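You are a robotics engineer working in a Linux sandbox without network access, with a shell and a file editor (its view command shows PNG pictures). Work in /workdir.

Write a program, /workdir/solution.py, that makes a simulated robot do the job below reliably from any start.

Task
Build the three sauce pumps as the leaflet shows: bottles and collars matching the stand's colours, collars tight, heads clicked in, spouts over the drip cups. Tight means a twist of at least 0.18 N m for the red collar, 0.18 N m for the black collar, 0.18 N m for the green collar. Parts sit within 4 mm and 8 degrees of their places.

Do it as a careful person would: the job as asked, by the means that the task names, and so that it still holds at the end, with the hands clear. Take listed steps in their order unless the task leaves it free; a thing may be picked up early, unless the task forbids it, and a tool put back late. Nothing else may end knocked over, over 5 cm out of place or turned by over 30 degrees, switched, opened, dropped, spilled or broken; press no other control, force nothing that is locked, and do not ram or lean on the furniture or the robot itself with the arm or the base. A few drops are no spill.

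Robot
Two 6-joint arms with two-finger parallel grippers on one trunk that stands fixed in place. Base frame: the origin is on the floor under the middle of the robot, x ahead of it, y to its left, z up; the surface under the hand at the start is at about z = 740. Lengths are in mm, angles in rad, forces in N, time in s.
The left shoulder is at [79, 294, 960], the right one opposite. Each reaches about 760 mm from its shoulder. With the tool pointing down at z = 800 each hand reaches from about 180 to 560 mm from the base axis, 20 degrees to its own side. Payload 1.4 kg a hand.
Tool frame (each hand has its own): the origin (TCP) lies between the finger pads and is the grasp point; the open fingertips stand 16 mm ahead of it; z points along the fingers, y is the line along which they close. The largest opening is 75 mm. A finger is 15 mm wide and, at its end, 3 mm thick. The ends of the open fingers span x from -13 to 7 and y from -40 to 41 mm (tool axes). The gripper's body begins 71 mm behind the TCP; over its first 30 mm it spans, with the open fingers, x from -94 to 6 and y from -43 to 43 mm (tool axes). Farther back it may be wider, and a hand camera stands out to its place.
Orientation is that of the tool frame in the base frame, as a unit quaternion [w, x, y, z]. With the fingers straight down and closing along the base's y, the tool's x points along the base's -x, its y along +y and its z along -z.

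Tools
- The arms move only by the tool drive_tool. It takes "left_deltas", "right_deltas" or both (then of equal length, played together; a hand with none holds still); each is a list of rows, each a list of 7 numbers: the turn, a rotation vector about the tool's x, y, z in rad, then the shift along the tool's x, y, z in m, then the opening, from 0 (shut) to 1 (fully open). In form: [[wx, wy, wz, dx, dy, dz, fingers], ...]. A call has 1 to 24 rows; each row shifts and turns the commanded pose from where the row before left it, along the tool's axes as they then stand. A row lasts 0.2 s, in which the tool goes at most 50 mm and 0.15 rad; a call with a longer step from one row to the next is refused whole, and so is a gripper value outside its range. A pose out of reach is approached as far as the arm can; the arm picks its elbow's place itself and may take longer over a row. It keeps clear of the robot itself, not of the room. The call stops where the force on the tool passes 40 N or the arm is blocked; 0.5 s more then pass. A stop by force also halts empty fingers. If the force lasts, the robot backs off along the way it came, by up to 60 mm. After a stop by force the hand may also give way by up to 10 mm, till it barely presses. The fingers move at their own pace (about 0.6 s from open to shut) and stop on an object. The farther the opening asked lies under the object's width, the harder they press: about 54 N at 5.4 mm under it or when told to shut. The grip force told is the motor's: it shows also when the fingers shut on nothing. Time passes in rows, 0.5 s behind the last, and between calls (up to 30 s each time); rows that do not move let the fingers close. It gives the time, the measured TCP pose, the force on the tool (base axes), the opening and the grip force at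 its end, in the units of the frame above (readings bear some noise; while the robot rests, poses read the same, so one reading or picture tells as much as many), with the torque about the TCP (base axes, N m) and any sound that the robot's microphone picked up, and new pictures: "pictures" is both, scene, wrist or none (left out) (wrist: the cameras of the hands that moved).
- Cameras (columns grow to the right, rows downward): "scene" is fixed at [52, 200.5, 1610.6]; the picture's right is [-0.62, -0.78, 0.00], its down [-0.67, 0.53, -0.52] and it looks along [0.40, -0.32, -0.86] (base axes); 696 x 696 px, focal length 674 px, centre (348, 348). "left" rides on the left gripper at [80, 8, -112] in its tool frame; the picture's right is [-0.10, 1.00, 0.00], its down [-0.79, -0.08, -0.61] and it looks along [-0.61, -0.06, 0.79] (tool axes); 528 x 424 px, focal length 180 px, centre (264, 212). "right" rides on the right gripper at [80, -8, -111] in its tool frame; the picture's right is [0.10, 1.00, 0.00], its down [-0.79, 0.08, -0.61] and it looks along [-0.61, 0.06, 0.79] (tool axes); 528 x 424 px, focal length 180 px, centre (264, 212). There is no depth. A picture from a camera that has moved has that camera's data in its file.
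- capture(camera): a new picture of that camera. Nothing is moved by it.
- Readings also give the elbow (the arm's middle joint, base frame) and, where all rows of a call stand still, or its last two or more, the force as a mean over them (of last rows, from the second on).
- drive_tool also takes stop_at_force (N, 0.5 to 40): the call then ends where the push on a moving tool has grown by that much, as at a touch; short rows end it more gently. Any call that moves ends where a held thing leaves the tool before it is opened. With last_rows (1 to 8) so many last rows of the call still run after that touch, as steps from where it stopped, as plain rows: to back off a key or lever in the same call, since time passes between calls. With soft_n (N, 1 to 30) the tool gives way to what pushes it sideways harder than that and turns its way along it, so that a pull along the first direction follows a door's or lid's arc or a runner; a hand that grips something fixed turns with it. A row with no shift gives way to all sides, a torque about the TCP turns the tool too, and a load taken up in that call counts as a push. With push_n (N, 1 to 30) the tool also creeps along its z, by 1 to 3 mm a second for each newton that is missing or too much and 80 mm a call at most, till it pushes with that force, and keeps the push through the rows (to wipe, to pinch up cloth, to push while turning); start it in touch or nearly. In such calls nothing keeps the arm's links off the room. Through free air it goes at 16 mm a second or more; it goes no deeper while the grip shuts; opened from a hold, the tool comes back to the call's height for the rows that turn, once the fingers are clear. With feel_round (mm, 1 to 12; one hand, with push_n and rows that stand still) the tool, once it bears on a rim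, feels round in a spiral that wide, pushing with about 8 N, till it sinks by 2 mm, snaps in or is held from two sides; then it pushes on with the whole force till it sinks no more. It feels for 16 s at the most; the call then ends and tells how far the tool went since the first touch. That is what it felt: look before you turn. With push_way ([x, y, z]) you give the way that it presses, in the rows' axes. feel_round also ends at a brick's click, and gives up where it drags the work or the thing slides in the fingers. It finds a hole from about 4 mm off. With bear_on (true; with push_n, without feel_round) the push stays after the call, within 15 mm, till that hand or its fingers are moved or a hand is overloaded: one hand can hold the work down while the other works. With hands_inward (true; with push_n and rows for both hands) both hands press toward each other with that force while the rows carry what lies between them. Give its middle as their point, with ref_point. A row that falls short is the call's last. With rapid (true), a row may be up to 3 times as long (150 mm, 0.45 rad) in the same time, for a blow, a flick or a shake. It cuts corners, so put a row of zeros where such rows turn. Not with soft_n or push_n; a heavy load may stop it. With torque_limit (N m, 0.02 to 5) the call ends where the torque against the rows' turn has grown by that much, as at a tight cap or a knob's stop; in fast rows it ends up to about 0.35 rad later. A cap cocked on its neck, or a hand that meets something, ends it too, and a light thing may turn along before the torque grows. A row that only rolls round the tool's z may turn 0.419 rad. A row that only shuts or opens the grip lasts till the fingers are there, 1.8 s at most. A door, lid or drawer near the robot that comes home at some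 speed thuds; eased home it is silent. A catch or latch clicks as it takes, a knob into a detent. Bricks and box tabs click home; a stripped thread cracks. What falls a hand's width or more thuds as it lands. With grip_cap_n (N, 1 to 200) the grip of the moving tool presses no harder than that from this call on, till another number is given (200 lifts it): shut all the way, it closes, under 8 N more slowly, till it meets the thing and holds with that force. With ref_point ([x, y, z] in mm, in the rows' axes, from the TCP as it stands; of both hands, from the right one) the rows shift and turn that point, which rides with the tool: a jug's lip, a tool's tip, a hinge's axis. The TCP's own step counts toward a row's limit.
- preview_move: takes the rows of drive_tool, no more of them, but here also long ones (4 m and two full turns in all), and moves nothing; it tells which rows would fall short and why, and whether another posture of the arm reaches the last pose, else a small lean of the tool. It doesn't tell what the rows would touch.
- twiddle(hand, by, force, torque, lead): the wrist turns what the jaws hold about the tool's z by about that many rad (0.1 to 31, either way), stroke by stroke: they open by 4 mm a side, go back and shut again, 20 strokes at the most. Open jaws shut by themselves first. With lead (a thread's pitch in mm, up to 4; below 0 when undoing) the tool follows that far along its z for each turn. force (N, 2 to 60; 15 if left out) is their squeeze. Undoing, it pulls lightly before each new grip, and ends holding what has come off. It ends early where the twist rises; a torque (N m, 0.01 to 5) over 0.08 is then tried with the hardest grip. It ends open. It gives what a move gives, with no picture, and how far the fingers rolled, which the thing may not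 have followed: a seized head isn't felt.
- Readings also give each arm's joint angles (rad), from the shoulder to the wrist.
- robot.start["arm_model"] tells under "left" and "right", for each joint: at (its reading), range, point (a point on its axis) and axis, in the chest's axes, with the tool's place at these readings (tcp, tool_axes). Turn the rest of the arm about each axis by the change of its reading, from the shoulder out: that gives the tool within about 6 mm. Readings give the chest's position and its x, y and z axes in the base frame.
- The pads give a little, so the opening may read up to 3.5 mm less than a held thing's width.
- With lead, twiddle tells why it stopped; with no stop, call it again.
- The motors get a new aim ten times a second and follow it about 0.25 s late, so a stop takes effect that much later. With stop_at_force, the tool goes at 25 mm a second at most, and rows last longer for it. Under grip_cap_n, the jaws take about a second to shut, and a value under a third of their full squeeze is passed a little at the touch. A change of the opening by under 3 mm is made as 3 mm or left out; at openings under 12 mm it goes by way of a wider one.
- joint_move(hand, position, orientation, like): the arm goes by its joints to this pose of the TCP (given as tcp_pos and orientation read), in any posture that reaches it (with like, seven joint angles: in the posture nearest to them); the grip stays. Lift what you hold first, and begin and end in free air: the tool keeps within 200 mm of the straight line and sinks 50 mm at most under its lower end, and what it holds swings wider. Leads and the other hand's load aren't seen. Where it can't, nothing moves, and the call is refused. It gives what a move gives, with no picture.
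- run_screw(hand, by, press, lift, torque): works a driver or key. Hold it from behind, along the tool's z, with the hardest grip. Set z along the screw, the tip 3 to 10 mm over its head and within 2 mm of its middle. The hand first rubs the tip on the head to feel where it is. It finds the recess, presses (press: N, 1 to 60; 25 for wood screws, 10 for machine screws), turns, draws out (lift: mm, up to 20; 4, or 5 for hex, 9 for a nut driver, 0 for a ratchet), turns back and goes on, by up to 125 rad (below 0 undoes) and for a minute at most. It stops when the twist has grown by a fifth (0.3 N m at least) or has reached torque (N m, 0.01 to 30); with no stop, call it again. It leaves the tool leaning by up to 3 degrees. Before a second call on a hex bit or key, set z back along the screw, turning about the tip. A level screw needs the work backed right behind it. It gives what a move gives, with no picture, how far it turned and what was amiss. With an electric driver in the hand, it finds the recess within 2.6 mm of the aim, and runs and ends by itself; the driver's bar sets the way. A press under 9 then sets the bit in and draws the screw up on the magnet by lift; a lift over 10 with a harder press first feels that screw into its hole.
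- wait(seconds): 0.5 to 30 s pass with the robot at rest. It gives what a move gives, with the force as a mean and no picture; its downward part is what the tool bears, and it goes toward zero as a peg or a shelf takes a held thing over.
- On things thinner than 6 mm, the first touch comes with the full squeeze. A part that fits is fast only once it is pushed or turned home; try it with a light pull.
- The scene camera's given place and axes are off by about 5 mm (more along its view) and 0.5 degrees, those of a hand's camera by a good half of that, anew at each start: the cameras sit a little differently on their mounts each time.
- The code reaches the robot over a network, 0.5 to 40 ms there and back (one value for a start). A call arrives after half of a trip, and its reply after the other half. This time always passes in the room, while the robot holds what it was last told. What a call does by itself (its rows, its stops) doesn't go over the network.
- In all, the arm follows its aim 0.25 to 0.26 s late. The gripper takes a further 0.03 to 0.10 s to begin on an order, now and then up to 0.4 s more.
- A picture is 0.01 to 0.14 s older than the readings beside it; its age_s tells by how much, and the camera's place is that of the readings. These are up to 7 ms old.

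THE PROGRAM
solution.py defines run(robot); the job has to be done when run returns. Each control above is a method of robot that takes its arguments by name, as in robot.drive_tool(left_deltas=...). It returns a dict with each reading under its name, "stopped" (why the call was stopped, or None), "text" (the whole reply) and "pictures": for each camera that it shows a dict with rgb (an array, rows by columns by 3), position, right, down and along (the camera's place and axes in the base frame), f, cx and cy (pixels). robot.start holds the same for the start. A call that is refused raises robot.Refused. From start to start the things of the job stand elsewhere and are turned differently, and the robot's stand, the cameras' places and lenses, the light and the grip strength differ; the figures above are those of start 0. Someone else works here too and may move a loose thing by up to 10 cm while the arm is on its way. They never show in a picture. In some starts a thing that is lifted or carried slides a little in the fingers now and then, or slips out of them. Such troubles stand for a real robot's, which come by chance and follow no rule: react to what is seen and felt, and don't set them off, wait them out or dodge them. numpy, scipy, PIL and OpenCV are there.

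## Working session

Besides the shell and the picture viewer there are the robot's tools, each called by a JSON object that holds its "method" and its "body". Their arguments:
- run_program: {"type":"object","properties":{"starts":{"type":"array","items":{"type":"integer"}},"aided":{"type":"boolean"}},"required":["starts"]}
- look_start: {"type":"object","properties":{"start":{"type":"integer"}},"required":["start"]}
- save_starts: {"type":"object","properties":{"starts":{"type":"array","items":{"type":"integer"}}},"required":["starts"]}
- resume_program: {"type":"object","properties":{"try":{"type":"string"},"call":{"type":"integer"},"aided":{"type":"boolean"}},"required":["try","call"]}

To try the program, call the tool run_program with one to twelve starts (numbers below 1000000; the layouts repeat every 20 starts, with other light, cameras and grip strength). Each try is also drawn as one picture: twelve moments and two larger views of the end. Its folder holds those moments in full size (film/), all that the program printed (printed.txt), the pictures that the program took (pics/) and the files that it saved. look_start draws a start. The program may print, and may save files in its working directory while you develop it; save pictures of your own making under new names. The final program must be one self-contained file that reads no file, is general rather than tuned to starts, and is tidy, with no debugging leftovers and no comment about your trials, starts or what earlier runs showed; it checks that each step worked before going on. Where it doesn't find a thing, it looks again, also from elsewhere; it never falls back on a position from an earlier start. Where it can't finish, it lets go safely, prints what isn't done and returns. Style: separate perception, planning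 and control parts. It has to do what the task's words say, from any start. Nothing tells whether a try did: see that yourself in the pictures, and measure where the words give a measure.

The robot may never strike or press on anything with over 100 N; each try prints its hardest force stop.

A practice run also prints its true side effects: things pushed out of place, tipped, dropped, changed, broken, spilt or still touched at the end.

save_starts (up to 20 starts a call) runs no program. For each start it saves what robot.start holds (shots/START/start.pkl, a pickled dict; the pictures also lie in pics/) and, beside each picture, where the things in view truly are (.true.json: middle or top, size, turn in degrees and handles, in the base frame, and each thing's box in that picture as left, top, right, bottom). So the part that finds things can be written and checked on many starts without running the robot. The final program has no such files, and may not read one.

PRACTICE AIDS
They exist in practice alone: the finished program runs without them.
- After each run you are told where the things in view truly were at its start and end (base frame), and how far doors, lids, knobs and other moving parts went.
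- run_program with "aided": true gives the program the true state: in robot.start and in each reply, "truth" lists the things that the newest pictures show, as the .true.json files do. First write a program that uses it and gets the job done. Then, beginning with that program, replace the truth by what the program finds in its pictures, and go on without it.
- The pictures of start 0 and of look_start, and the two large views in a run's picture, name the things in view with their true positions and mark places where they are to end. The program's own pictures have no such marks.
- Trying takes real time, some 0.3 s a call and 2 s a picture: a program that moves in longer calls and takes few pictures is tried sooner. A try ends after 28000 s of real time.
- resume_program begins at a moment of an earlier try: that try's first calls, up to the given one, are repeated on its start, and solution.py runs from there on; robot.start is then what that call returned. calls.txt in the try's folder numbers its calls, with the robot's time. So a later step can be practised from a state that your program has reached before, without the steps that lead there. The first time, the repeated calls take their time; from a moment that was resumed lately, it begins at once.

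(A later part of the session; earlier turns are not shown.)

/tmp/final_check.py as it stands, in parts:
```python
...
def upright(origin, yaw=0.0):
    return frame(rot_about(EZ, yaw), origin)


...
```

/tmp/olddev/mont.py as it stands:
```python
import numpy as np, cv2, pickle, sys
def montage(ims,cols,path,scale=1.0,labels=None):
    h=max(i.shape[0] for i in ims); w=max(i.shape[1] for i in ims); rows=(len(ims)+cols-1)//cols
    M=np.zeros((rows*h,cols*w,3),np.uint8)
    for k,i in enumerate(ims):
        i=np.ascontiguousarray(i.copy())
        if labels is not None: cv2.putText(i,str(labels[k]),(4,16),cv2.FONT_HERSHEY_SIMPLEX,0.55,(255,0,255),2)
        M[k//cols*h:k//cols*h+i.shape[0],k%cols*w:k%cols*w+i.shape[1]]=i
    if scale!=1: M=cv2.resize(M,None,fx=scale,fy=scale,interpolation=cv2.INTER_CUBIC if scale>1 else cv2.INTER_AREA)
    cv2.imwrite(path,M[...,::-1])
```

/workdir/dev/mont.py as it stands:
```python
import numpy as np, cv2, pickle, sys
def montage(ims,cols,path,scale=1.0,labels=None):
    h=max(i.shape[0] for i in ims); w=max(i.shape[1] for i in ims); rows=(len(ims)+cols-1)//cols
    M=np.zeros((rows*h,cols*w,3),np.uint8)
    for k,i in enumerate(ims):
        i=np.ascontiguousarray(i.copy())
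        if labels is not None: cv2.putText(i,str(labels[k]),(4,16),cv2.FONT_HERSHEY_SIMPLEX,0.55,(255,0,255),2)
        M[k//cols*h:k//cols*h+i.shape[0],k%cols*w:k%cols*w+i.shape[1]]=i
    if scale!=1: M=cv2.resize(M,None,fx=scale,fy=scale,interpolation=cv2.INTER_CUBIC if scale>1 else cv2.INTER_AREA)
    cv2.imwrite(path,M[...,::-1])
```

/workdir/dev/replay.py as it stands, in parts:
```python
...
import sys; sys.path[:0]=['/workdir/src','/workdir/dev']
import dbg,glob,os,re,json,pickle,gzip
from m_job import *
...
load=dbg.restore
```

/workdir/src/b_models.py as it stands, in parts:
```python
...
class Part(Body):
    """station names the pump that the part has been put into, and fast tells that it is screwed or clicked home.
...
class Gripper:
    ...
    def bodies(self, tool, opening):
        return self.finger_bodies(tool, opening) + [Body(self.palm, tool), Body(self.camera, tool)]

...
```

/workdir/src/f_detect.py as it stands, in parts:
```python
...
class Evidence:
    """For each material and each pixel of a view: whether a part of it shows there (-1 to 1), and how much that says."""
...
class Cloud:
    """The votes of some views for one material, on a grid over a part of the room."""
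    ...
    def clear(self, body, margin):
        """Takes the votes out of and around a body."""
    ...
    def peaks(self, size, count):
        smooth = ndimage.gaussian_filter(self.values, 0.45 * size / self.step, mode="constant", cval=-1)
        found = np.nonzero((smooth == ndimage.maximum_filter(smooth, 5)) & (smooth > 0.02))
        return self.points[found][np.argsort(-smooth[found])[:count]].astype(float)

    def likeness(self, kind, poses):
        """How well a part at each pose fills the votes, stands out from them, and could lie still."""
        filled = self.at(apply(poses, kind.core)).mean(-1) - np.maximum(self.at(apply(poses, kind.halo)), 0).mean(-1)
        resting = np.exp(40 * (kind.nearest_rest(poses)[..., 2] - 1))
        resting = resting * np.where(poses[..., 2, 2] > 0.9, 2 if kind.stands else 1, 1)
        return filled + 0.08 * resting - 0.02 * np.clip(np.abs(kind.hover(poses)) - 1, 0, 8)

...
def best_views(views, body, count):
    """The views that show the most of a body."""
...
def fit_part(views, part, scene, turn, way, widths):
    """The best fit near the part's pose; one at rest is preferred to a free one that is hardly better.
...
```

View /workdir/pics/m.png

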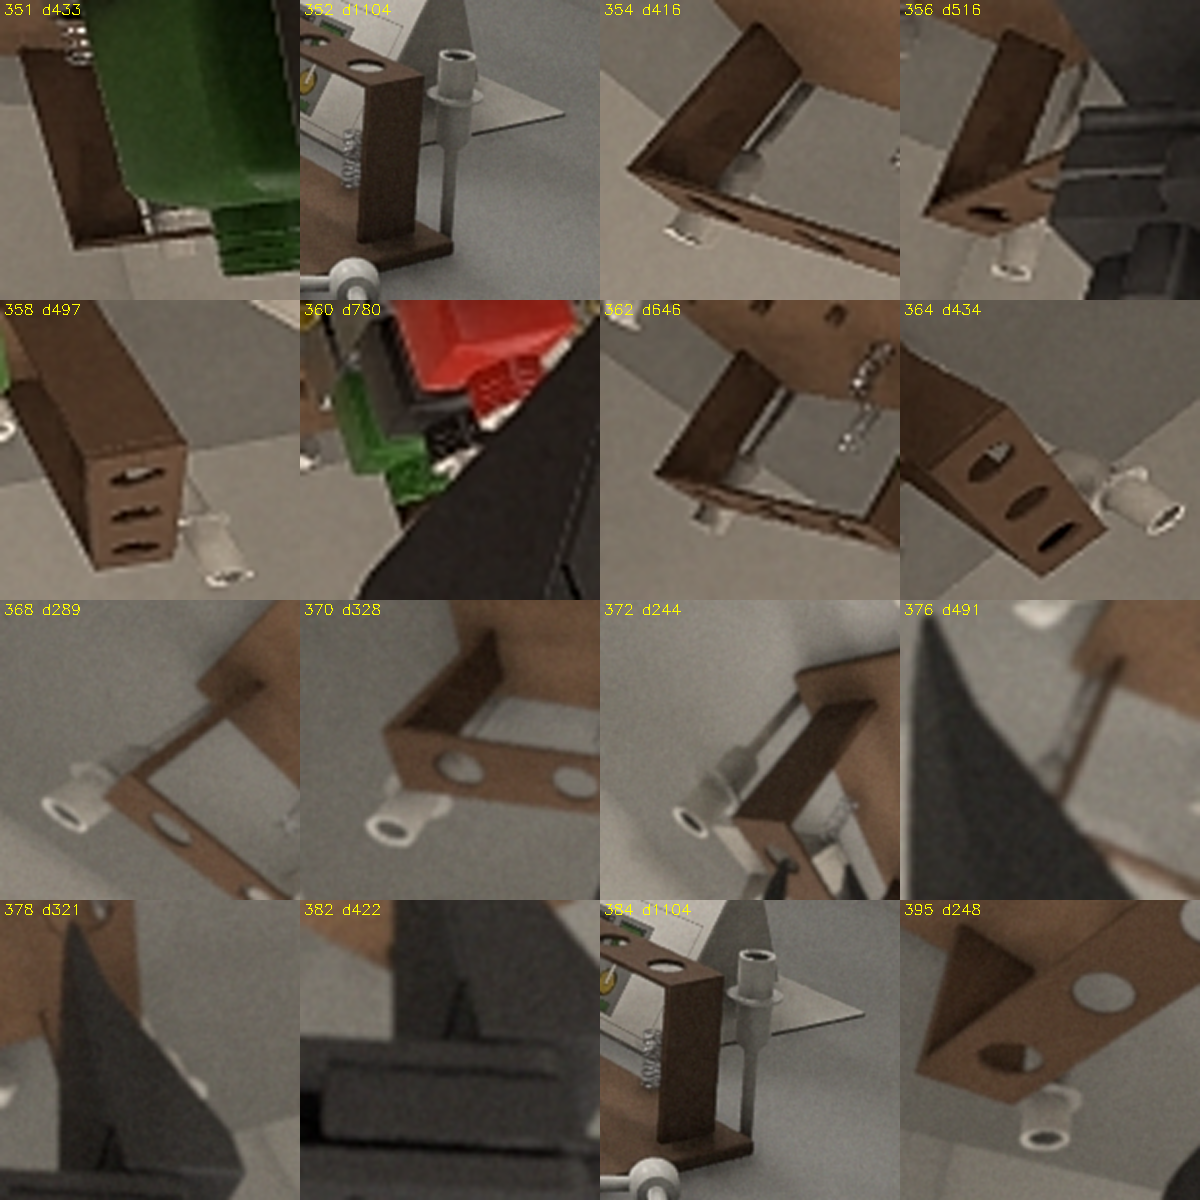

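```bash
cd /workdir/dev; cat > lean2.py <<'E'
from replay import *
job,views=load(sys.argv[1]); W=job.world
low,high=WORK_LOW-STRAY,WORK_HIGH+STRAY+50*EZ
t=time.time()
ev=[Evidence(v,W.bodies()) for v in views]
cloud=Cloud(ev,WHITE,low,high,4.0)
for b in W.bodies(): cloud.clear(b,0)
print('t',time.time()-t,TUBE.thickness)
pk=cloud.peaks(TUBE.thickness,30); sm=ndimage.gaussian_filter(cloud.values,0.45*TUBE.thickness/4,mode='constant',cval=-1)
print([(p.astype(int).tolist(),round(float(sm[tuple(((p-low)/4).round().astype(int))]),2)) for p in pk])
for z in range(70,125,8):
    i=((np.array([165,-344,z])-low)/4).round().astype(int); print(z,cloud.values[i[0]-3:i[0]+4,i[1]-3:i[1]+4,i[2]].max().round(2),cloud.values[i[0]-2:i[0]+3,i[1]-2:i[1]+3,i[2]].mean().round(2),sm[i[0]-3:i[0]+4,i[1]-3:i[1]+4,i[2]].max().round(2))
tube=Part(TUBE,upright((165,-344,-10))); near=best_views(views,tube,7)
f=fit_part(near,tube,W.bodies(),0.2,4,(3,1.5,1,0.7)); print([v.call for v in near],f.support,f.count,f.pose,cloud.likeness(TUBE,f.pose))
E
python lean2.py /workdir/cache/lean_049_start197_351.pkl
```

```text
Traceback (most recent call last):
  File "/workdir/dev/lean2.py", line 4, in <module>
    t=time.time()
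      ^^^^
NameError: name 'time' is not defined. Did you forget to import 'time'?
```

```bash
cd /workdir/dev; sed -i 's/^import dbg,glob,os,re,json,pickle,gzip/import dbg,glob,os,re,json,pickle,gzip,time/' replay.py; python lean2.py /workdir/cache/lean_049_start197_351.pkl
```

```text
t 2.258009910583496 10.219743246741606
[([314, -218, 15], 0.7), ([-118, 478, 19], 0.53), ([-286, -262, 175], 0.48), ([-262, 382, 99], 0.47), ([-258, 358, 103], 0.47), ([-266, 410, 99], 0.47), ([-270, 438, 95], 0.46), ([-274, 466, 91], 0.45), ([-290, -154, 175], 0.41), ([-262, -166, 147], 0.4), ([-282, -102, 127], 0.39), ([290, 206, 3], 0.34), ([-274, -214, 159], 0.34), ([-46, 10, 15], 0.34), ([-270, -198, 155], 0.34), ([-270, -74, 155], 0.32), ([-270, -42, 107], 0.32), ([-278, -106, 175], 0.31), ([-294, -310, 143], 0.31), ([254, 206, 3], 0.3), ([-46, -10, 15], 0.29), ([-254, -22, 151], 0.25), ([-198, 518, -1], 0.24), ([-274, -202, 115], 0.24), ([-198, 518, 19], 0.24), ([-182, 518, 19], 0.21), ([-202, 454, 55], 0.2), ([178, -354, 87], 0.2), ([-286, -238, 131], 0.19), ([-286, -202, 131], 0.19)]
70 -0.06 -0.36 -0.19
78 0.08 -0.37 0.07
86 0.52 -0.18 0.2
94 0.42 0.02 0.07
102 0.35 0.03 0.04
110 0.57 0.04 -0.06
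118 -0.22 -0.55 -0.32
[352, 384, 372, 368, 395, 351, 364] 0.5164293660615387 451 [[   1.     -0.      0.    164.72]
 [   0.      1.      0.   -344.14]
 [  -0.     -0.      1.     -8.91]
 [   0.      0.      0.      1.  ]] -0.1729464381660056
```

```bash
cd /workdir; cat src/a_geometry.py; cat dev/det.py
```

```text
"""Builds three sauce pumps in their stand, in the leaflet's order.

The file runs from the bottom layer up: geometry, models, perception, planning, control and the job itself.
Lengths are in mm, angles in rad and poses are 4 x 4 matrices in the base frame unless a name says otherwise.
"""
import copy
import heapq
import itertools
import re
from collections import Counter
from dataclasses import dataclass, replace

import cv2
import numpy as np
from scipy import ndimage
from scipy.linalg import block_diag
from scipy.sparse.csgraph import dijkstra
from scipy.spatial import ConvexHull
from scipy.spatial.transform import Rotation

# ======================================================================================================================
# Geometry
# ======================================================================================================================

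EX, EY, EZ = np.eye(3)
DEG = np.pi / 180


def unit(v):
    v = np.asarray(v, float)
    return v / np.maximum(np.linalg.norm(v, axis=-1, keepdims=True), 1e-12)


def norm(v):
    return np.linalg.norm(v, axis=-1)


def wrap(angle, period=2 * np.pi):
    return (angle + period / 2) % period - period / 2


def rot(vector):
    """Rotation matrices of rotation vectors."""
    vector = np.asarray(vector, float)
    return Rotation.from_rotvec(vector.reshape(-1, 3)).as_matrix().reshape(vector.shape[:-1] + (3, 3))


def rot_about(axis, angle):
    return rot(np.asarray(angle, float)[..., None] * axis)


def rotvec(matrix):
    return Rotation.from_matrix(matrix.reshape(-1, 3, 3)).as_rotvec().reshape(matrix.shape[:-2] + (3,))


def rot_between(a, b):
    """The shortest rotation that takes direction a to direction b."""
    axis = np.cross(a, b)
    return rot(unit(axis) * np.arctan2(norm(axis), np.dot(a, b)))


def angle_between(a, b):
    return np.arccos(np.clip(np.sum(unit(a) * unit(b), -1), -1, 1))


def frame(rotation=np.eye(3), origin=(0, 0, 0)):
    rotation, origin = np.asarray(rotation, float), np.asarray(origin, float)
    out = np.zeros(np.broadcast_shapes(rotation.shape[:-2], origin.shape[:-1]) + (4, 4))
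    out[..., :3, :3], out[..., :3, 3], out[..., 3, 3] = rotation, origin, 1
    return out


def shift(vector):
    return frame(origin=vector)


def upright(origin, yaw=0.0):
    return frame(rot_about(EZ, yaw), origin)


def axes_from(z, y):
    """Rotation whose z axis is z and whose y axis is as near to y as may be."""
    z = unit(z)
    x = unit(np.cross(y, z))
    return np.stack(np.broadcast_arrays(x, np.cross(z, x), z), -1)


def across(axis):
    return unit(np.cross(axis, EX if abs(unit(axis)[0]) < 0.9 else EY))


def inverse(pose):
    back = np.swapaxes(pose[..., :3, :3], -1, -2)
    return frame(back, -(back @ pose[..., :3, 3:])[..., 0])


def apply(pose, points):
    """Points (3,) or (n, 3) carried by one pose or by a stack of poses."""
    points = np.asarray(points, float)
    if points.ndim == 1:
        return pose[..., :3, :3] @ points + pose[..., :3, 3]
    return points @ np.swapaxes(pose[..., :3, :3], -1, -2) + pose[..., None, :3, 3]


def turned(pose, rotation, pivot):
    """The pose after a rotation, given in the outer frame, about a point."""
    return frame(rotation, pivot - rotation @ pivot) @ pose


def blend(a, b, fractions):
    """Poses on the straight way from a to b."""
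    t = np.asarray(fractions, float)[..., None]
    return frame(a[:3, :3] @ rot(t * rotvec(a[:3, :3].T @ b[:3, :3])), a[:3, 3] + t * (b[:3, 3] - a[:3, 3]))


def gap_between(a, b):
    """Distance and angle between two poses."""
    return norm(a[:3, 3] - b[:3, 3]), norm(rotvec(a[:3, :3].T @ b[:3, :3]))


def heading(direction):
    return np.arctan2(direction[..., 1], direction[..., 0])


def circle_points(centre, axis, radius, count):
    u = across(axis)
    angles = (np.arange(count)[:, None] + 0.5) * 2 * np.pi / count
    outward = np.cos(angles) * u + np.sin(angles) * np.cross(unit(axis), u)
    return np.asarray(centre, float) + radius * outward, outward


class Solid:
    """A convex piece of one material, the hull of its corners."""

    def __init__(self, corners, material):
        hull = ConvexHull(corners)
        self.material = material
        self.corners = np.asarray(corners, float)[hull.vertices]
        self.triangles = np.asarray(corners, float)[hull.simplices]
        self.planes = hull.equations[np.unique(np.round(hull.equations, 3), axis=0, return_index=True)[1]]
        self.low, self.high = self.corners.min(0), self.corners.max(0)
        self.centre = (self.low + self.high) / 2
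        self.radius = norm(self.corners - self.centre).max()

    def distance(self, points):
        """Signed distance; it is on the short side next to corners."""
        return (self.planes[:, :3] @ points.T + self.planes[:, 3:]).max(0)

    def entry(self, eye, rays, shrink):
        """Where eye + t * ray enters the solid, as t; infinite for a miss."""
        rate = self.planes[:, :3] @ rays.T + 1e-12
        t = -((self.planes[:, :3] @ eye + self.planes[:, 3])[:, None] + shrink) / rate
        enter = np.where(rate < 0, t, 0).max(0, initial=0)
        return np.where(enter < np.where(rate > 0, t, np.inf).min(0), enter, np.inf)


class Shape:
    """Solids for sight lines and clearances, and the edges that a picture shows of them.

    An edge sample is a row: point, direction, radius, slope. With a radius it stands for the two outlines of a round
    rod about that point. screens are the solids that stop sight lines; they are the same unless the thing is hollow.
    ridges are small balls, as point and radius, along all that is sharp or thin.
    """

    def __init__(self, material):
        self.solids, self.screens, self.material = [], [], material
        self.edges = np.zeros((0, 8))

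    def of(self, material):
        """Sets the material of the solids that follow."""
        self.material = material
        return self

    def _add_edges(self, points, directions, radii=0.0, slope=0.0):
        rows = np.zeros((len(points), 8))
        rows[:, :3], rows[:, 3:6], rows[:, 6], rows[:, 7] = points, directions, radii, slope
        self.edges = np.vstack([self.edges, rows])
        return self

    def line(self, a, b, count):
        a, b = np.asarray(a, float), np.asarray(b, float)
        return self._add_edges(a + (np.arange(count)[:, None] + 0.5) / count * (b - a), unit(b - a))

    def outline(self, corners, counts):
        for a, b, count in zip(corners, np.roll(corners, -1, 0), itertools.cycle(counts)):
            self.line(a, b, count)
        return self

    def circle(self, centre, radius, count, axis=EZ):
        points, outward = circle_points(centre, axis, radius, count)
        return self._add_edges(points, np.cross(unit(axis), outward))

    def hull(self, *corners):
        self.solids.append(Solid(np.vstack(corners), self.material))
        return self

    def box(self, low, high):
        return self.hull(list(itertools.product(*zip(low, high))))

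    def rod(self, a, b, radius, end_radius=None, count=0, solid=True):
        """A round rod or cone from a to b, with count samples on its outline."""
        a, b = np.asarray(a, float), np.asarray(b, float)
        end_radius = radius if end_radius is None else end_radius
        if solid:
            sides = 16 if max(radius, end_radius) > 13 else 12 if max(radius, end_radius) > 6 else 8
            swell = 2 / (1 + np.cos(np.pi / sides))
            self.hull(circle_points(a, b - a, radius * swell, sides)[0],
                      circle_points(b, b - a, end_radius * swell, sides)[0])
        t = (np.arange(count) + 0.5) / max(count, 1)
        return self._add_edges(a + t[:, None] * (b - a), unit(b - a), radius + t * (end_radius - radius),
                               (end_radius - radius) / norm(b - a))

    def hollow(self, section):
        """Lets sight lines meet only the ring that this convex section, as pairs of radius and z, sweeps about z."""
        outward = circle_points(np.zeros(3), EZ, 1.012, 16)[0]
        for pair in zip(outward, outward @ rot(0.48 * EZ)):
            self.screens.append(Solid([r * way + z * EZ for r, z in section for way in pair], self.material))
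        return self

    def finish(self):
        self.screens = self.screens or self.solids
        self.corners = np.vstack([s.corners for s in self.solids])
        self.centre = (self.corners.min(0) + self.corners.max(0)) / 2
        self.radius = norm(self.corners - self.centre).max()
        self.centres = np.array([s.centre for s in self.screens])
        self.radii = np.array([s.radius for s in self.screens])
        thin = self.edges[self.edges[:, 6] < 5]
        self.ridges = np.vstack([np.c_[thin[:, :3] + way * thin[:, 3:6] * (thin[:, 6:7] == 0), thin[:, 6]]
                                 for way in (-2, 0, 2)])
        self.ridges = self.ridges[np.unique(np.floor(self.ridges / 2.5), axis=0, return_index=True)[1]]
        return self

    def skin(self, step):
        """Points about step apart on the surface."""
        found = []
        for solid in self.solids:
            for a, b, c in solid.triangles:
                count = int(np.ceil(2 * max(norm(b - a), norm(c - a), norm(c - b)) / step))
                i, j = np.nonzero(np.add.outer(np.arange(count + 1), np.arange(count + 1)) <= count)
                found.append(a + np.outer(i / count, b - a) + np.outer(j / count, c - a))
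        points = np.vstack([self.corners] + found)
        points = points[np.min([s.distance(points) for s in self.solids], 0) > -0.2]
        return points[np.sort(np.unique(np.floor(points / step), axis=0, return_index=True)[1])]

    def distance(self, points, reach):
        """Signed distance of points in the shape's frame, cut off at reach."""
        out = np.full(len(points), float(reach))
        for solid in self.solids:
            near = np.flatnonzero(((points > solid.low - reach) & (points < solid.high + reach)).all(-1))
            if len(near):
                out[near] = np.minimum(out[near], solid.distance(points[near]))
        return out

    def entry(self, eye, rays, shrink):
        """Where each ray from the eye first meets the shape, as a multiple of the ray, and the material there."""
        depth, material = np.full(len(rays), np.inf), np.zeros(len(rays), int)
        offsets = self.centres - eye
        along = offsets @ unit(rays).T
        passes = (along ** 2 > (np.sum(offsets ** 2, -1) - self.radii ** 2)[:, None]) & (along > -self.radii[:, None])
        for k in np.flatnonzero(passes.any(1)):
            near = np.flatnonzero(passes[k])
            t = self.screens[k].entry(eye, rays[near], shrink[near])
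            closer = t < depth[near]
            depth[near[closer]], material[near[closer]] = t[closer], self.screens[k].material
        return depth, material


@dataclass(eq=False)
class Body:
    shape: Shape
    pose: np.ndarray

    @property
    def middle(self):
        return apply(self.pose, self.shape.centre)

    def distance(self, points, reach):
        return self.shape.distance(apply(inverse(self.pose), points), reach)


def first_hits(bodies, eye, rays, shrink=0.0):
    """For each ray from the eye: the multiple of it at which it first meets a body, the material and the body."""
    depth, material, which = np.full(len(rays), np.inf), np.zeros(len(rays), int), np.full(len(rays), -1)
    directions, shrink = unit(rays), np.broadcast_to(shrink, len(rays))
    for k, body in enumerate(bodies):
        offset = body.middle - eye
        along = directions @ offset
        near = np.flatnonzero((offset @ offset - along ** 2 < body.shape.radius ** 2) & (along > -body.shape.radius))
        if len(near):
            turn = body.pose[:3, :3]
            t, met = body.shape.entry((eye - body.pose[:3, 3]) @ turn, rays[near] @ turn, shrink[near])
            closer = t < depth[near]
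            depth[near[closer]], material[near[closer]], which[near[closer]] = t[closer], met[closer], k
    return depth, material, which
from plan import *
from cache import world
from dv import truth
np.set_printoptions(precision=2,suppress=True,linewidth=200)
def fixed(s):
    V=world(s)
    for v in V.views:
        for b in v.robot:
            if not hasattr(b.shape,'screens') or not hasattr(b.shape,'ridges'): b.shape.screens=getattr(b.shape,'screens',[]); b.shape.finish()
        v.grain=grain_of(v.rgb); v.gain=white_balance(v.rgb); v.near_hand=v.covered(v.own_hand,2)
    return V
def run(s):
    V=fixed(s); W=World(V.base_pose); W.arms=V.arms; views=V.views[1:]; W.obstacles=[find_leaflet(V.views)]; T=truth(s); out=[]; t0=time.time()
    find_missing(W,views,WORK_LOW,WORK_HIGH,['bottle']); W.obstacles+=find_heaps(W,V.views,ROOM_LOW,ROOM_HIGH); find_missing(W,views,WORK_LOW,WORK_HIGH)
    for k in set(W.missing()): out.append(f'{s:2d} MISSING {k}; rejected '+'; '.join(f'{p.kind} {p.middle.round(0)} {p.debug[0]:.2f} {p.debug[1]:.2f}' for p in [p for p in W.rejected if p.kind.material==k.material][:3]))
    for p in W.parts:
        c=[x for x in T if p.kind.name.split()[-1] in x['name'] and p.kind.colour in x['name']]
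        x=min(c,key=lambda x:norm(x['centre']-p.middle)) if c else None
        tilt=np.degrees(angle_between(p.pose[:3,2],EZ)); err=norm(x['centre']-p.middle) if x else 99
        if p.kind==SPRING: tilt=min(tilt,180-tilt)
        if (err<3 and abs(tilt-x['tilt'])<6) or (err>40 and p.debug[0]>1.6 and (len(c)<3 and p.kind.colour=='' or not c)): continue
        out.append(f"{s:2d} {str(p.kind):13s} {p.middle.round(0)} tilt {tilt:4.0f} | err {err:5.1f} tilt {x['tilt'] if x else -1:3d} of {len(c)} | merit {p.debug[0]:.2f} sup {p.debug[1]:.2f} n {p.debug[2]}")
    pickle.dump([(str(p.kind),p.pose) for p in W.parts]+[('obstacles',W.obstacles)],open(f'/workdir/cache/p{s}.pkl','wb'))
    return '\n'.join(out)
if __name__=='__main__':
    from multiprocessing import Pool
    with Pool(2) as PP:
        for o in PP.imap(run,[int(a) for a in sys.argv[1:]] or range(20)): o and print(o,flush=True)
```

```bash
cd /workdir; cat src/f_track.py
```

```text
from f_detect import *

# ======================================================================================================================
# Perception: keeping track of the parts that are known
# ======================================================================================================================

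FINE, COARSE = (2.5, 1.2, 0.7, 0.6), (6, 3, 1.5, 1, 0.7)


def farthest_shift(part, pose):
    """How far a part's surface would have to go for it to take this pose; a turn that does not show is left out."""
    if not part.kind.turns:
        pose = frame(rot_between(part.pose[:3, 2], pose[:3, 2]) @ part.pose[:3, :3], pose[:3, 3])
    return norm(apply(pose, part.kind.corners) - apply(part.pose, part.kind.corners)).max()


def lookalikes(part):
    """Other poses for which a loose part may have been mistaken, or into which it may have sunk."""
    kind, poses = part.kind, [] if part.kind in (SPRING, TUBE) else [flipped(part.kind, part.pose)]
    if kind is HEAD:
        poses += [*spun(part.pose, 10), *spun(poses[0], 2)]
    if kind.hover(part.pose) > 2:
        poses.append(laid_to_rest(kind, shift(-kind.hover(part.pose) * EZ) @ part.pose))
    return poses


def refit_resting(world, part, views, turn=2 * DEG, way=1.5, rivals=()):
    """Corrects the pose of a part that lies loose, if the views bear it out; a rival pose has to fit clearly better."""
    scene = world.all_but(part)
    fit = fit_part(views, part, scene, turn, way, (3, 1.5, 1, 0.7))
    for pose in rivals:
        rival = fit_part(views, Part(part.kind, pose), scene, 3 * turn, 1.5 * way, COARSE)
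        lead = plausibility(part.kind, rival) - plausibility(part.kind, fit)
        if rival.support > 0.4 and lead > 0.04 and rival.count > 0.6 * fit.count:
            P('  rival', fit.count, fit.support, rival.count, rival.support)  #dbg
            fit = rival
    P('  refit', part.kind, pose_step(part.pose @ shift(part.shape.centre), fit.pose @ shift(part.shape.centre)) * D6, fit.count, fit.support)  #dbg
    if fit.good:
        part.pose = fit.pose
    snap(views[0], [part], world.bodies(), 'refit', part.middle)  #dbg
    return fit


def refit_seated(world, part, views, way, along=()):
    """Corrects the place of a part that stands plumb, and of those that go along with it.

    way is the doubt about it: one number, or one along the first view's line of sight and one across it.
    """
    centre = on_axis(part.shape.centre[2])
    sight, deep = axes_from(EZ, apply(part.pose, centre) - views[0].eye), np.broadcast_to(way, 2)
    covariance = block_diag(np.diag(np.square([0.001, 0.001, 0.03])), sight * np.square([deep[1], deep[0], 0.4]) @ sight.T)
    fit = fit_body(views, part, [body for body in world.all_but(part) if body not in along], covariance, FINE, centre, along)
    P('  seated' if not along else '  track', part.kind, apply(fit.pose, centre) - apply(part.pose, centre), fit.count, fit.support)  #dbg
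    if fit.usable:
        moved = upright(apply(fit.pose, centre) * (1, 1, 0) + part.pose[2, 3] * EZ, heading(fit.pose[:3, 0]))
        motion = moved @ inverse(part.pose)
        for body in (part, *along):
            body.pose = motion @ body.pose
    return fit


def refit_level(world, collar, views):
    """A loose collar rests higher by up to a pitch, as the starts of the threads happen to meet."""
    def support(pose):
        return fit_body(views, Body(collar.shape, pose), world.all_but(collar), spread(0.002, 0.3), FINE[1:]).support

    higher = shift(0.8 * THREAD_PITCH * EZ) @ collar.pose
    if support(higher) > support(collar.pose) + 0.1:
        collar.pose = higher


def refit_head(world, head, views, reach=np.pi):
    """Turns a seated head to where the views show its spout. Till it is clicked in, it leans and swings freely."""
    scene, covariance = world.all_but(head), np.diag(np.square([0.05, 0.05, 0.15, 0.7, 0.7, 0.8]))
    angles = heading(head.pose[:3, 0]) + np.arange(-reach, reach, 12 * DEG)
    fit = max((fit_body(views, Body(head.shape, pose), scene, covariance, (4, 2, 1, 0.7), np.zeros(3))
               for pose in upright(head.pose[:3, 3], angles)), key=lambda fit: fit.merit)
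    P('  head', pose_step(head.pose, fit.pose) * D6, 'heading', np.degrees(heading(fit.pose[:3, 0])), fit.count, fit.support, tell_truth(head))  #dbg
    if fit.good:
        head.pose = upright(head.pose[:3, 3], heading(fit.pose[:3, 0]))
    return fit


def steer_by(world, arm, view, stack, point):
    """Corrects the hand's pose, across the line of sight to a point, by where a pump's parts show in its view."""
    sight = axes_from(point - view.eye, EZ)
    covariance = block_diag((0.25 * DEG) ** 2 * np.eye(3), sight * np.square([1.5, 1.5, 0.1]) @ sight.T)
    fit = fit_body([view], stack[0], [body for body in world.all_but(stack[0]) if body not in stack], covariance, FINE,
                   apply(inverse(stack[0].pose), point), stack[1:])
    P('  steer', apply(fit.pose @ inverse(stack[0].pose), point) - point, fit.count, fit.support)  #dbg
    if fit.usable:
        back = stack[0].pose @ inverse(fit.pose)
        view.pose = back @ view.pose
        arm.saw_tool_at(back @ arm.tool)


def fit_held(world, arm, view, swing, slide, widths):
    """The held part's pose, if it may have swung between the pads and slid across the line of sight.

    The tubes in the pumps are left out of the view, since a mouth looks much like the end of a held part.
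    """
    part, tool, view = arm.held, arm.tool[:3, :3], copy.copy(view)
    view.near_hand = view.near_hand | view.covered([p for p in world.parts if p.kind is TUBE and p.station], 2)
    sight = axes_from(apply(part.pose, arm.site) - view.eye, tool[:, 1])
    covariance = block_diag(tool * np.square([0.7 * DEG, swing, 0.7 * DEG]) @ tool.T,
                            sight * np.square([slide, 0.5, 0.05]) @ sight.T)
    return fit_body([view], part, world.all_but(part), covariance, widths, arm.site)


def set_held(arm, pose):
    P('  in hand', arm.held.kind, pose_step(arm.in_hand @ shift(arm.site), inverse(arm.tool) @ pose @ shift(arm.site)) * D6)  #dbg
    arm.held.pose, arm.in_hand = pose, inverse(arm.tool) @ pose


def refit_held(world, arm, view):
    """Corrects the held part's pose in the hand a little; tells whether the view showed it."""
    fit = fit_held(world, arm, view, 0.7 * DEG, 1.2, FINE)
    shown = fit.support > 0.25 and fit.count > 6
    if shown:
        set_held(arm, fit.pose)
    return shown


def notice_slip(world, arm, view):
    """Corrects the held part's pose in the hand only if another one fits clearly better; tells whether it did.

    A picture hardly shows a slip along the line of sight, so that share is inferred: things slip downward.
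    """
    part = arm.held
    firm = fit_held(world, arm, view, 0.3 * DEG, 0.4, FINE[1:])
    slipped = max((fit_held(world, arm, view, *doubt) for doubt in (
        (3 * DEG, 2, FINE), (8 * DEG, 5, COARSE), (20 * DEG, 8, (12, *COARSE)))), key=lambda fit: fit.support)
    moved = farthest_shift(part, slipped.pose)
    P('  slip?', firm.count, firm.support, slipped.count, slipped.support, moved)  #dbg
    slid = slipped.good and slipped.support - firm.support > max(0.37 * slipped.support, 5.5 / slipped.count) and moved > 1
    if slid:
        site, closing = apply(part.pose, arm.site), arm.tool[:3, 1]
        sight, down = unit(site - view.eye), closing * closing[2] - EZ
        shown = down - sight * (sight @ down)
        fall = max(0, (apply(slipped.pose, arm.site) - site) @ shown / (shown @ shown + 0.05))
        set_held(arm, shift(fall * (sight @ down) * sight) @ slipped.pose)
        refit_held(world, arm, view)
    snap(view, [part], world.all_but(None), 'slipped' if slid else 'held', part.middle)  #dbg
    return slid


def check_loose_parts(world, views, low, high):
    """Corrects the loose parts between two corners, and strikes out those that the views show to be gone."""
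    for part in world.loose():
        near = best_views(views, part, 5) if (part.middle > low).all() and (part.middle < high).all() else []
        if near:
            fit = refit_resting(world, part, near, 4 * DEG, 2.5, lookalikes(part))
            if fit.count > 60 and fit.support < 0.3:
                world.parts.remove(part)
                P('  struck out', part.kind, part.middle)  #dbg


def seat_of(world, part, colour):
    """The pose, nearest in its heading, at which a part sits in a pump."""
    name = part.kind.name
    lowest = {"collar": TIGHT_LEVEL, "head": CLICKED_LEVEL}.get(name, FITTINGS[name].seat)
    highest = FITTINGS[name].seat + THREAD_PITCH * (name == "collar")
    level = lowest if part.fast else np.clip(part.pose[2, 3], lowest, highest)
    return upright(world.spot(name, colour, level), heading(part.pose[:3, 0]))


def spout_miss(head):
    """The angle by which a head has to turn for its spout to be over the cup."""
    return wrap(SPOUT_HEADING - heading(head.pose[:3, 0]))


def is_done(part):
    """Whether a part that sits in its pump needs no more work."""
    if part.kind is HEAD:
        return part.fast and abs(spout_miss(part)) < 5 * DEG
    return part.fast or part.kind.name != "collar"


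def holds_spring(world, tube, views):
    """Whether a coil shows in a tube's mouth, which is dark and smooth when empty; None if no view shows the mouth."""
    scene, fillings = [body for body in world.all_but(tube) if body.shape is not SPRING.shape], []
    for view in best_views(views, tube, 5):
        pose = fit_body([view], tube, scene, spread(0.002, 1), FINE).pose
        rim, coil = (apply(pose, circle_points(on_axis(TUBE_HEIGHT), EZ, radius, 20)[0]) for radius in (9, 5.6))
        pixels, depth = view.project(np.array([rim, coil]))
        shown = view.inside(pixels, depth).all() and (first_hits(scene + view.robot, view.eye, rim - view.eye)[0] > 1).all()
        if shown and 2 * BORE_RADIUS * view.focal / depth.mean() * unit(view.eye - rim[0])[2] > 9:
            rim, coil = view.colours(pixels)
            fillings.append((np.percentile(coil[:, 0], 80) + np.median(coil[:, 3])) / np.percentile(rim[:, 0], 70))
    P('  mouth', tube.station, np.array(fillings) * 100)  #dbg
    return np.median(fillings) > 0.6 if fillings else None


def sits_right(world, part, views):
    """Whether the views bear out that a part sits in its pump; its pose and those of the parts under it follow them."""
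    name = part.kind.name
    stack, part.pose = world.stack(name, part.station), seat_of(world, part, part.station)
    if part.kind is HEAD:
        refit_seated(world, stack[0], views, 1.5, stack[1:])
        part.pose = seat_of(world, part, part.station)
        fit = refit_head(world, part, views)
        snap(views[0], [Body(part.shape, fit.pose)], world.all_but(part), 'sits', part.middle)  #dbg
        return fit.support > 0.42 and gap_between(fit.pose, part.pose)[0] < 3.5
    if part.kind is SPRING:
        refit_seated(world, stack[0], views, 1.5, [*stack[1:], part])
        snap(views[0], [part], world.bodies(), 'sits', part.middle)  #dbg
        return bool(holds_spring(world, stack[0], views))
    if stack:
        refit_seated(world, part, views, 1.5, stack)
    if name == "collar" and not part.fast:
        refit_level(world, part, views)
    seat = seat_of(world, part, part.station)
    seated = refit_seated(world, part, views, 0.5 if stack else 2.0)
    free = fit_body(views, part, world.all_but(part), spread(10 * DEG, 5), COARSE)
    P('  sits?', part.kind, part.pose[:3, 3] - seat[:3, 3], np.degrees(heading(part.pose[:3, 0])), seated.count, seated.support, 'free', free.support, pose_step(part.pose, free.pose) * D6, tell_truth(part))  #dbg
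    snap(views[0], [part], world.bodies(), 'sits', part.middle)  #dbg
    astray = free.support > seated.support + 0.15 and farthest_shift(part, free.pose) > FITTINGS[name].snug
    on_ring = part.kind is CUP and angle_between(free.pose[:3, 2], EZ) > 4 * DEG and free.pose[2, 3] > seat[2, 3] + 0.4
    if free.good and (astray or on_ring):
        part.pose = free.pose
        return False
    return seated.support > 0.2 and norm(part.pose[:2, 3] - seat[:2, 3]) < 3.7


def check_pumps(world, views):
    """Strikes out each pump whose bottle the views show to be gone from its pocket."""
    for colour in STATION_Y:
        bottle = world.seated("bottle", colour)
        if bottle:
            fit = fit_body(best_views(views, bottle, 4), bottle, world.all_but(bottle), spread(0.02, 1.5), (3, 1.5, 1, 0.7))
            P('  pump', colour, fit.count, fit.support)  #dbg
            if fit.count > 100 and fit.support < 0.2:
                world.parts = [part for part in world.parts if part.station != colour or part.kind is CUP]


def check_springs(world, views):
    """Brings the record in line with what the mouths of the open pumps show."""
    for colour in STATION_Y:
        if all(world.stack("spring", colour)) and not world.seated("head", colour):
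            seat = Part(SPRING, upright(world.spot("spring", colour, FITTINGS["spring"].seat)))
            filled, seat.station = holds_spring(world, world.seated("tube", colour), views), colour
            if filled is not None:
                world.parts = [part for part in world.parts if part.kind is not SPRING or norm(part.middle - seat.middle) > 9]
                world.parts += [seat] if filled else []


def recognise_seated(world):
    """Gives a station to each part that was taken for loose but sits in an empty place of a pump."""
    for name, colour in itertools.product(FITTINGS, STATION_Y):
        for part in world.loose():
            if part.kind.name == name != "spring" and part.kind.colour in ("", colour) and all(world.stack(name, colour)):
                miss = farthest_shift(part, seat_of(world, part, colour))
                if not world.seated(name, colour) and miss < FITTINGS[name].snug:
                    part.station = colour
```

```bash
cd /workdir; cat src/l_skills.py
```

```text
from k_looking import *

# ======================================================================================================================
# Control: handling the parts
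# ======================================================================================================================

GRIP_FORCE = {"drip cup": 12, "bottle": 45, "tube": 45, "collar": 45, "spring": 25, "head": 45}
TOWING_GRIP, TOWING_STEP = 45, 12.0
TIGHT_TWIST, BEAR_DOWN, CLICK_PUSHES = 0.3, 2.5, (17, 23, 30)


def shows_tight(twists):
    """Whether the last twists, read step by step, lie surely above what the task asks for."""
    return twists[-1] >= 1.5 * TIGHT_TWIST or min(twists[-2:]) >= TIGHT_TWIST


class Hands:
    def __init__(self, lookout):
        self.lookout, self.control, self.world, self.random = lookout, lookout.control, lookout.world, lookout.random
        self.failed_grips = []

    def router(self, part, goals=(), ignoring=(), foreseen=()):
        return Router(self.world, part, goals, self.random, self.failed_grips, ignoring, foreseen)

    def holder(self, part):
        return next((arm for arm in self.world.arms if arm.held is part), None)

    def _find_again(self, arm, part, fit):
        """Gives up a part that a close look does not bear out. One that has been sought anew may show less clearly."""
        sought = any(norm(part.middle - place) < 40 for place in self.world.doubted)
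        if fit.count > 10 and fit.support < arm.clarity * (0.43 if sought else 0.6 if part.kind is SPRING else 0.75):
            self.world.forget(part)
            raise Setback(f"the {part.kind} is not where it was", part.middle)

    def _pinch(self, arm, name, width, force):
        self.control.shut(arm, force)
        P('  shut', arm.opening, width, self.control.reply[arm.name + '_grasp_force'])  #dbg
        if not width - 4.5 < arm.opening < width + 2.5:
            raise Setback(f"the fingers have missed the {name}", arm.tool[:3, 3])

    def take(self, part, hold, earlier):
        """Lifts a part, or leaves it alone if a close look shows that the plan no longer suits it.

        That look is added to the earlier ones, and the more of them there are, the more leeway a plan has.
        """
        arm, control, world = hold.arm, self.control, self.world
        planned = Part(part.kind, hold.part_pose)
        part.pose, grip = planned.pose, inverse(planned.pose) @ hold.tool
        site, closing = apply(inverse(planned.pose), hold.site), hold.closing @ planned.pose[:3, :3]
        self.failed_grips.append(hold.tool)
        control.set_fingers(arm, hold.opening)
        control.go(arm, arm.readings_for(shift(hold.hand_way) @ hold.tool))
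        views = [self.lookout.look_from_above(), self.lookout.look(arm, part)][::-1]
        self._find_again(arm, part, refit_resting(world, part, views + earlier, 4 * DEG, 2.5, lookalikes(part)))
        P('  truth', tell_truth(part))  #dbg
        before, now = self.router(part).hand_clearance(np.array([hold.tool, part.pose @ grip]), hold.opening)
        P('  room', before, now)  #dbg
        if farthest_shift(planned, part.pose) > 5 + 7 * len(earlier) or now < min(before, 2) - 1 - len(earlier):
            earlier.append(views[0])
            self.failed_grips.pop()
            return
        control.settle(arm, shift(0.85 * hold.hand_way) @ part.pose @ grip, 2.0, 1)
        control.glide(arm, part.pose @ grip, 9)
        refit_resting(world, part, [self.lookout.look(arm, part)])
        P('  at grip', pose_step(arm.tool, part.pose @ grip) * D6, control.force(arm))  #dbg
        if gap_between(arm.tool, part.pose @ grip)[0] > 7 or control.force(arm) @ unit(hold.hand_way) > 18:
            raise Setback(f"the way to the {part.kind} is blocked", part.middle)
        control.settle(arm, part.pose @ grip, 1.5, 1)
        in_hand = inverse(arm.tool) @ part.pose
        in_hand = turned(in_hand, rot_between(in_hand[:3, :3] @ closing, EY), apply(in_hand, site))
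        try:
            self._pinch(arm, part.kind, hold.width, GRIP_FORCE[part.kind.name])
        except Setback:
            world.forget(part)
            raise
        arm.held, arm.site, arm.held_width = part, site, arm.opening
        arm.in_hand = shift(-apply(in_hand, site)[1] * EY) @ in_hand
        seen = refit_held(world, arm, self.lookout.look(arm))
        control.glide(arm, shift(hold.part_way) @ arm.tool)
        view = self.lookout.look(arm)
        if not notice_slip(world, arm, view) and not seen:
            refit_held(world, arm, view)
        self.failed_grips.pop()
        earlier.clear()

    def bring(self, hold):
        """Carries the held part to the upper end of the straight way to a berth; gives False if it slid on the way."""
        arm = hold.arm
        self.control.go(arm, arm.readings_for(shift(hold.part_way) @ hold.tool))
        return not notice_slip(self.world, arm, self.lookout.look(arm))

    def _let_go(self, hold):
        """Opens the hand, draws it back and gives views of what it has left."""
        arm, part = hold.arm, hold.arm.held
        self.control.press(arm, 1, 2)
        self.control.release(arm, hold.opening)
        self.control.glide(arm, shift(hold.hand_way) @ arm.tool)
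        return [self.lookout.look_from_above(), self.lookout.look(arm, part)][::-1]

    def put_down(self, hold):
        arm, part = hold.arm, hold.arm.held
        self.control.settle(arm, shift(hold.part_way) @ hold.tool, 2.0, 1)
        self.control.glide(arm, shift(5 * EZ) @ hold.tool)
        self.control.sink(arm, 11)
        views = self._let_go(hold)
        part.pose = laid_to_rest(part.kind, shift(-part.kind.hover(part.pose) * EZ) @ part.pose)
        self._find_again(arm, part, refit_resting(self.world, part, views, 6 * DEG, 4))

    def carry(self, router):
        """Brings the router's part above one of its goals, by way of other grips if need be; gives the hold there."""
        part, looks = router.part, []
        for _ in range(11):
            arm = self.holder(part)
            cost, holds = router.plan_leaving(arm) if arm else router.plan_taking()
            P('PLAN', 'leave' if arm else 'take', part.kind, part.middle, cost, *map(describe, holds))  #dbg
            if not holds:
                break
            if not arm:
                self.take(part, holds[0], looks)
            elif self.bring(holds[0]):
                if holds[0].berth in router.goals:
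                    return holds[0]
                self.put_down(holds[0])
        raise Setback(f"no way for the {part.kind}")

    def set_aside(self, part, away_from=None):
        self.put_down(self.carry(self.router(part).aim_at_free_places(away_from)))

    def lower_and_let_go(self, arm):
        part = arm.held
        self.control.sink(arm, arm.tool[2, 3] - TABLE_Z)
        self.control.press(arm, 1, 2)
        self.control.release(arm, arm.opening + 2 * FINGER_ROOM)
        raise Setback(f"the {part.kind} was put down short of its place", part.middle)

    def _sight(self, arm, stack, mouth):
        """Finds a pump's parts one by one, from where the held part does not hide them."""
        tool = plan_sighting(self.world, arm, self.lookout.last_view[arm], stack, mouth)
        if tool is not None:
            self.control.glide(arm, tool)
        view = self.lookout.look(arm, *stack)
        steer_by(self.world, arm, view, stack, mouth)
        for part in stack[::-1]:
            refit_seated(self.world, part, [view], (0.1, 0.7))
        snap(view, [arm.held, *stack], self.world.all_but(None), 'sight', mouth, 60, 5)  #dbg

    def _tip_offset(self, arm, colour):
        """Looks where the held part's tip is from its mouth."""
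        part, name = arm.held, arm.held.kind.name
        stack, mouth = self.world.stack(name, colour), self.world.spot(name, colour, FITTINGS[name].mouth)
        view = self.lookout.glance(arm) if stack else self.lookout.look(arm)
        if stack:
            steer_by(self.world, arm, view, stack, mouth)
        snap(view, [part, *stack], self.world.all_but(None), 'aim', mouth, 50, 6)  #dbg
        return apply(part.pose, on_axis(FITTINGS[name].tip)) - mouth, view

    def _aim(self, arm, colour, offset):
        """Steers the held part's tip to an offset from its mouth, by sight; gives the offset that it got to."""
        part, fitting = arm.held, FITTINGS[arm.held.kind.name]
        target = self.world.spot(part.kind.name, colour, fitting.mouth) + offset
        for gain in (1, 1, 0.7, 0.7):
            self.control.glide(arm, blend(arm.tool, tool_over(arm, on_axis(fitting.tip), target), gain))
            miss = self._tip_offset(arm, colour)[0] - offset
            P('  miss', miss, np.degrees(part.pose[:2, 2]))  #dbg
            if norm(miss[:2]) < 0.25 + 0.35 * fitting.play and angle_between(part.pose[:3, 2], EZ) < 1.5 * DEG:
                break
        return offset + miss

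    def insert(self, hold, colour):
        """Puts the held part into its pump: it aims, feels whether the tip goes in, and aims anew if not."""
        arm, part, control, world = hold.arm, hold.arm.held, self.control, self.world
        fitting, stack = FITTINGS[part.kind.name], world.stack(part.kind.name, colour)
        mouth, depth = world.spot(part.kind.name, colour, fitting.mouth), fitting.mouth - fitting.tip - hold.berth.pose[2, 3]

        def entered():
            return fitting.mouth - apply(part.pose, on_axis(fitting.tip))[2]

        if fitting.play < 1:
            self._sight(arm, stack, mouth)
        if fitting.tip:
            control.glide(arm, tool_over(arm, np.zeros(3), mouth + 7 * EZ))
        hunch = Hunch(mouth - apply(tool_over(arm, on_axis(fitting.tip), mouth), arm.mount[:3, 3]), fitting.play)
        for attempt in range(6):
            start = self._aim(arm, colour, hunch.aim() + (3.5 if attempt else 5) * EZ)
            control.sink(arm, 10 - entered())
            P('  ENTERED', entered(), 'of', depth, 'from', start @ axes_from(EZ, hunch.sight), tell_truth(part))  #dbg
            past_rim = entered() > 6.5
            if past_rim:
                control.sink(arm, depth + 3 - entered())
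            if entered() > depth - (2 if part.kind in (SPRING, HEAD) else max(5, depth / 4)):
                break
            offset, view = self._tip_offset(arm, colour)
            P('  on rim at', offset @ axes_from(EZ, hunch.sight))  #dbg
            if not notice_slip(world, arm, view):
                hunch.rule_out(start, offset)
                if attempt == 0 and not past_rim and part.kind is not HEAD:
                    hunch.feel_depth(offset)
            control.glide(arm, shift((6 + max(entered(), 0)) * EZ) @ arm.tool)
        else:
            self.failed_grips.append(hold.tool)
            control.glide(arm, shift(20 * EZ) @ arm.tool)
            self.set_aside(part)
            raise Setback(f"the {part.kind} does not go in")
        P('  DOWN', entered(), 'of', depth)  #dbg
        views = self._let_go(hold)
        part.station = colour
        self.confirm(part, views)

    def confirm(self, part, views):
        """Makes sure that a part sits in its pump, by more views if these leave a doubt."""
        if sits_right(self.world, part, views):
            return
        views = self.lookout.look_around(part.middle + 15 * STAR, 2, part.middle[2] + np.array([70, 150]))
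        if not views or not sits_right(self.world, part, views):
            part.station, part.fast = None, False
            raise Setback(f"the {part.kind} does not sit right", part.middle)

    def _close_in(self, part, height, width, angle):
        """Brings open fingers about a seated part, so that they can turn it; gives the stroke."""
        stroke = plan_stroke(self.world, part, apply(part.pose, on_axis(height)), width, angle)
        if stroke is None:
            raise Setback(f"no grip turns the {part.kind}")
        arm, centre = stroke.arm, apply(part.pose, on_axis(height))
        P('STROKE', arm.name, np.degrees([angle, stroke.angle, np.arccos(-stroke.grip[2, 2])]))  #dbg
        self.control.set_fingers(arm, stroke.opening)
        self.control.go(arm, arm.readings_for(shift(centre + stroke.hand_way) @ stroke.grip))
        self._track(arm, part, height, self.lookout.look(arm, part))
        self.control.glide(arm, shift(apply(part.pose, on_axis(height))) @ stroke.grip, 10)
        return stroke

    def _track(self, arm, part, height, view):
        stack = self.world.stack(part.kind.name, part.station)
        steer_by(self.world, arm, view, stack if part.kind is HEAD else [part, *stack], apply(part.pose, on_axis(height)))
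        if part.kind is HEAD:
            part.pose = seat_of(self.world, part, part.station)
            refit_head(self.world, part, [view], 50 * DEG)
        snap(view, [part, *stack], self.world.all_but(None), 'track', part.middle)  #dbg

    def _grip_axis(self, part, height, width, stroke, force):
        self._track(stroke.arm, part, height, self.lookout.glance(stroke.arm))
        self.control.settle(stroke.arm, shift(apply(part.pose, on_axis(height))) @ stroke.grip, 1.5, 1)
        try:
            self._pinch(stroke.arm, part.kind, width, force)
        except Setback:
            part.station = part.station if part.kind is not HEAD else None
            raise

    def _draw_back(self, part, stroke):
        self.control.glide(stroke.arm, shift(stroke.hand_way) @ stroke.arm.tool)
        self.confirm(part, [self.lookout.look(stroke.arm, part), self.lookout.look_from_above()])

    def tighten(self, collar):
        """Screws a collar down till the twist, less that of a stroke with open fingers, shows it tight."""
        control, height, width = self.control, COLLAR_HEIGHT / 2 + 1, 2 * COLLAR_RADIUS
        stroke = self._close_in(collar, height, width, -4 * np.pi)
        arm, count = stroke.arm, int(abs(stroke.angle) / (26 * DEG)) + 1
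        idle, twists, swung = [], [0.0], abs(stroke.angle)
        for _ in range(count):
            control.swing(arm, collar.middle, stroke.angle / count)
            idle.append(control.twist(arm))
        for _ in range(int(8 * np.pi / abs(stroke.angle)) + 1):
            control.swing(arm, collar.middle, swung)
            self._grip_axis(collar, height, width, stroke, GRIP_FORCE["collar"])
            swung = 0.0
            while swung < abs(stroke.angle) - 3 * DEG and not shows_tight(twists):
                step = min((10 if collar.pose[2, 3] < NEARLY_TIGHT_LEVEL else 30) * DEG, abs(stroke.angle) - swung)
                lead = THREAD_PITCH * step / (2 * np.pi)
                control.swing(arm, collar.middle, -step, -lead - BEAR_DOWN * (swung == 0))
                collar.pose[2, 3], swung = max(TIGHT_LEVEL, collar.pose[2, 3] - lead), swung + step
                twists.append(control.twist(arm) - np.median(idle))
            P('  twists', np.array(twists[-6:]) * 100, 'idle', np.array(idle) * 100, 'turned', (106 - collar.pose[2, 3]) * 120, 'off', arm.tool[:3, 3] - apply(collar.pose, on_axis(height)), control.force(arm), arm.opening)  #dbg
            collar.fast = shows_tight(twists)
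            if collar.fast:
                control.swing(arm, collar.middle, 4 * DEG, BEAR_DOWN)
            control.release(arm, stroke.opening)
            if collar.fast:
                control.swing(arm, collar.middle, swung)
                return self._draw_back(collar, stroke)
        raise Setback(f"the {collar.kind} does not get tight")

    def click_in(self, head):
        """Turns a head's spout over its cup, as far as one grip allows, and once it is there pushes the head home."""
        control, height, width = self.control, (STEM_HEIGHT + HEAD_HEIGHT) / 2 + 1, 2 * KNOB_RADIUS
        stroke = self._close_in(head, height, width, spout_miss(head))
        arm, swung, (low, high) = stroke.arm, 0.0, sorted((0, stroke.angle))
        self._grip_axis(head, height, width, stroke, GRIP_FORCE["head"])
        self._track(arm, head, height, self.lookout.glance(arm))
        for _ in range(3):
            angle, centre = np.clip(spout_miss(head), low - swung - 0.2, high - swung + 0.2), head.pose[:3, 3]
            P('  spout', np.degrees([spout_miss(head), angle]))  #dbg
            if abs(angle) < 1.5 * DEG:
                break
            control.swing(arm, centre, angle)
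            head.pose, swung = turned(head.pose, rot(angle * EZ), centre), swung + angle
            self._track(arm, head, height, self.lookout.look(arm, head))
        if abs(spout_miss(head)) < 3.5 * DEG:
            self._push_home(arm, head)
        control.release(arm, stroke.opening)
        self._draw_back(head, replace(stroke, hand_way=rot(swung * EZ) @ stroke.hand_way))
        if not is_done(head):
            raise Setback("the head is not clicked in with its spout over the cup")

    def _push_home(self, arm, head):
        for force in CLICK_PUSHES:
            before = arm.tool[2, 3]  #dbg
            self.control.press(arm, force, 8)
            P('  push', force, head.fast, before - arm.tool[2, 3], self.control.force(arm))  #dbg
            if head.fast:
                break
        self.control.press(arm, 1, 8)
        P('  relaxed', before - arm.tool[2, 3], self.control.force(arm))  #dbg

    def tow_board(self, offset, enough=lambda: False):
        """Slides the board by a peg or a socket, till that is at an offset from its first place or it is enough."""
        control, world = self.control, self.world

        def way_left(pin):
            return apply(world.first_place, pin + offset) - pin

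        hold = plan_towing(world, way_left(np.array([0, HOLDER_YS[1], 0])))
        if hold is None:
            raise Setback("no grip slides the board")
        arm = hold.arm
        control.set_fingers(arm, hold.opening)
        control.go(arm, arm.readings_for(shift(hold.hand_way) @ hold.tool))
        for share in (0.4, 0):
            self.lookout.look(arm)
            control.glide(arm, shift(share * hold.hand_way) @ hold.tool, 9)
        self._pinch(arm, "peg or socket", hold.width, TOWING_GRIP)
        course, aside = unit(way_left(hold.site)) @ world.first_place[:3, :3], np.zeros(3)
        for _ in range(24):
            way, ahead = way_left(hold.site), world.first_place[:3, :3] @ course
            P('  tow', way, control.force(arm))  #dbg
            if way @ ahead < 2 or enough():
                break
            before, aside = aside, way - (way @ ahead) * ahead
            step = min(0.5 * way @ ahead, TOWING_STEP) * ahead + 0.6 * aside + 2 * (aside - before)
            control.glide(arm, shift(step) @ arm.tool, 4)
            self.lookout.look_from_above()
        control.rest(arm, 10, soft_n=2)
        P('  eased', control.force(arm))  #dbg
        control.release(arm, hold.opening)
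        control.glide(arm, shift(hold.hand_way) @ arm.tool)
        self.lookout.look_from_above()
        self.lookout.look(arm)
        P('  towed', pose_step(np.eye(4), world.first_place) * D6)  #dbg

    def come_free(self):
        """After a setback: opens an empty hand a little, and takes each hand up and away from what it may touch."""
        for arm in self.world.arms:
            if not arm.held and self.control.fingers[arm] == 0:
                self.control.release(arm, arm.opening + 10)
            path = work_free(Space.of(self.world, arm), arm.q, 25)
            if len(path) > 1:
                self.control.follow(arm, path, CREEP_PACE)
```

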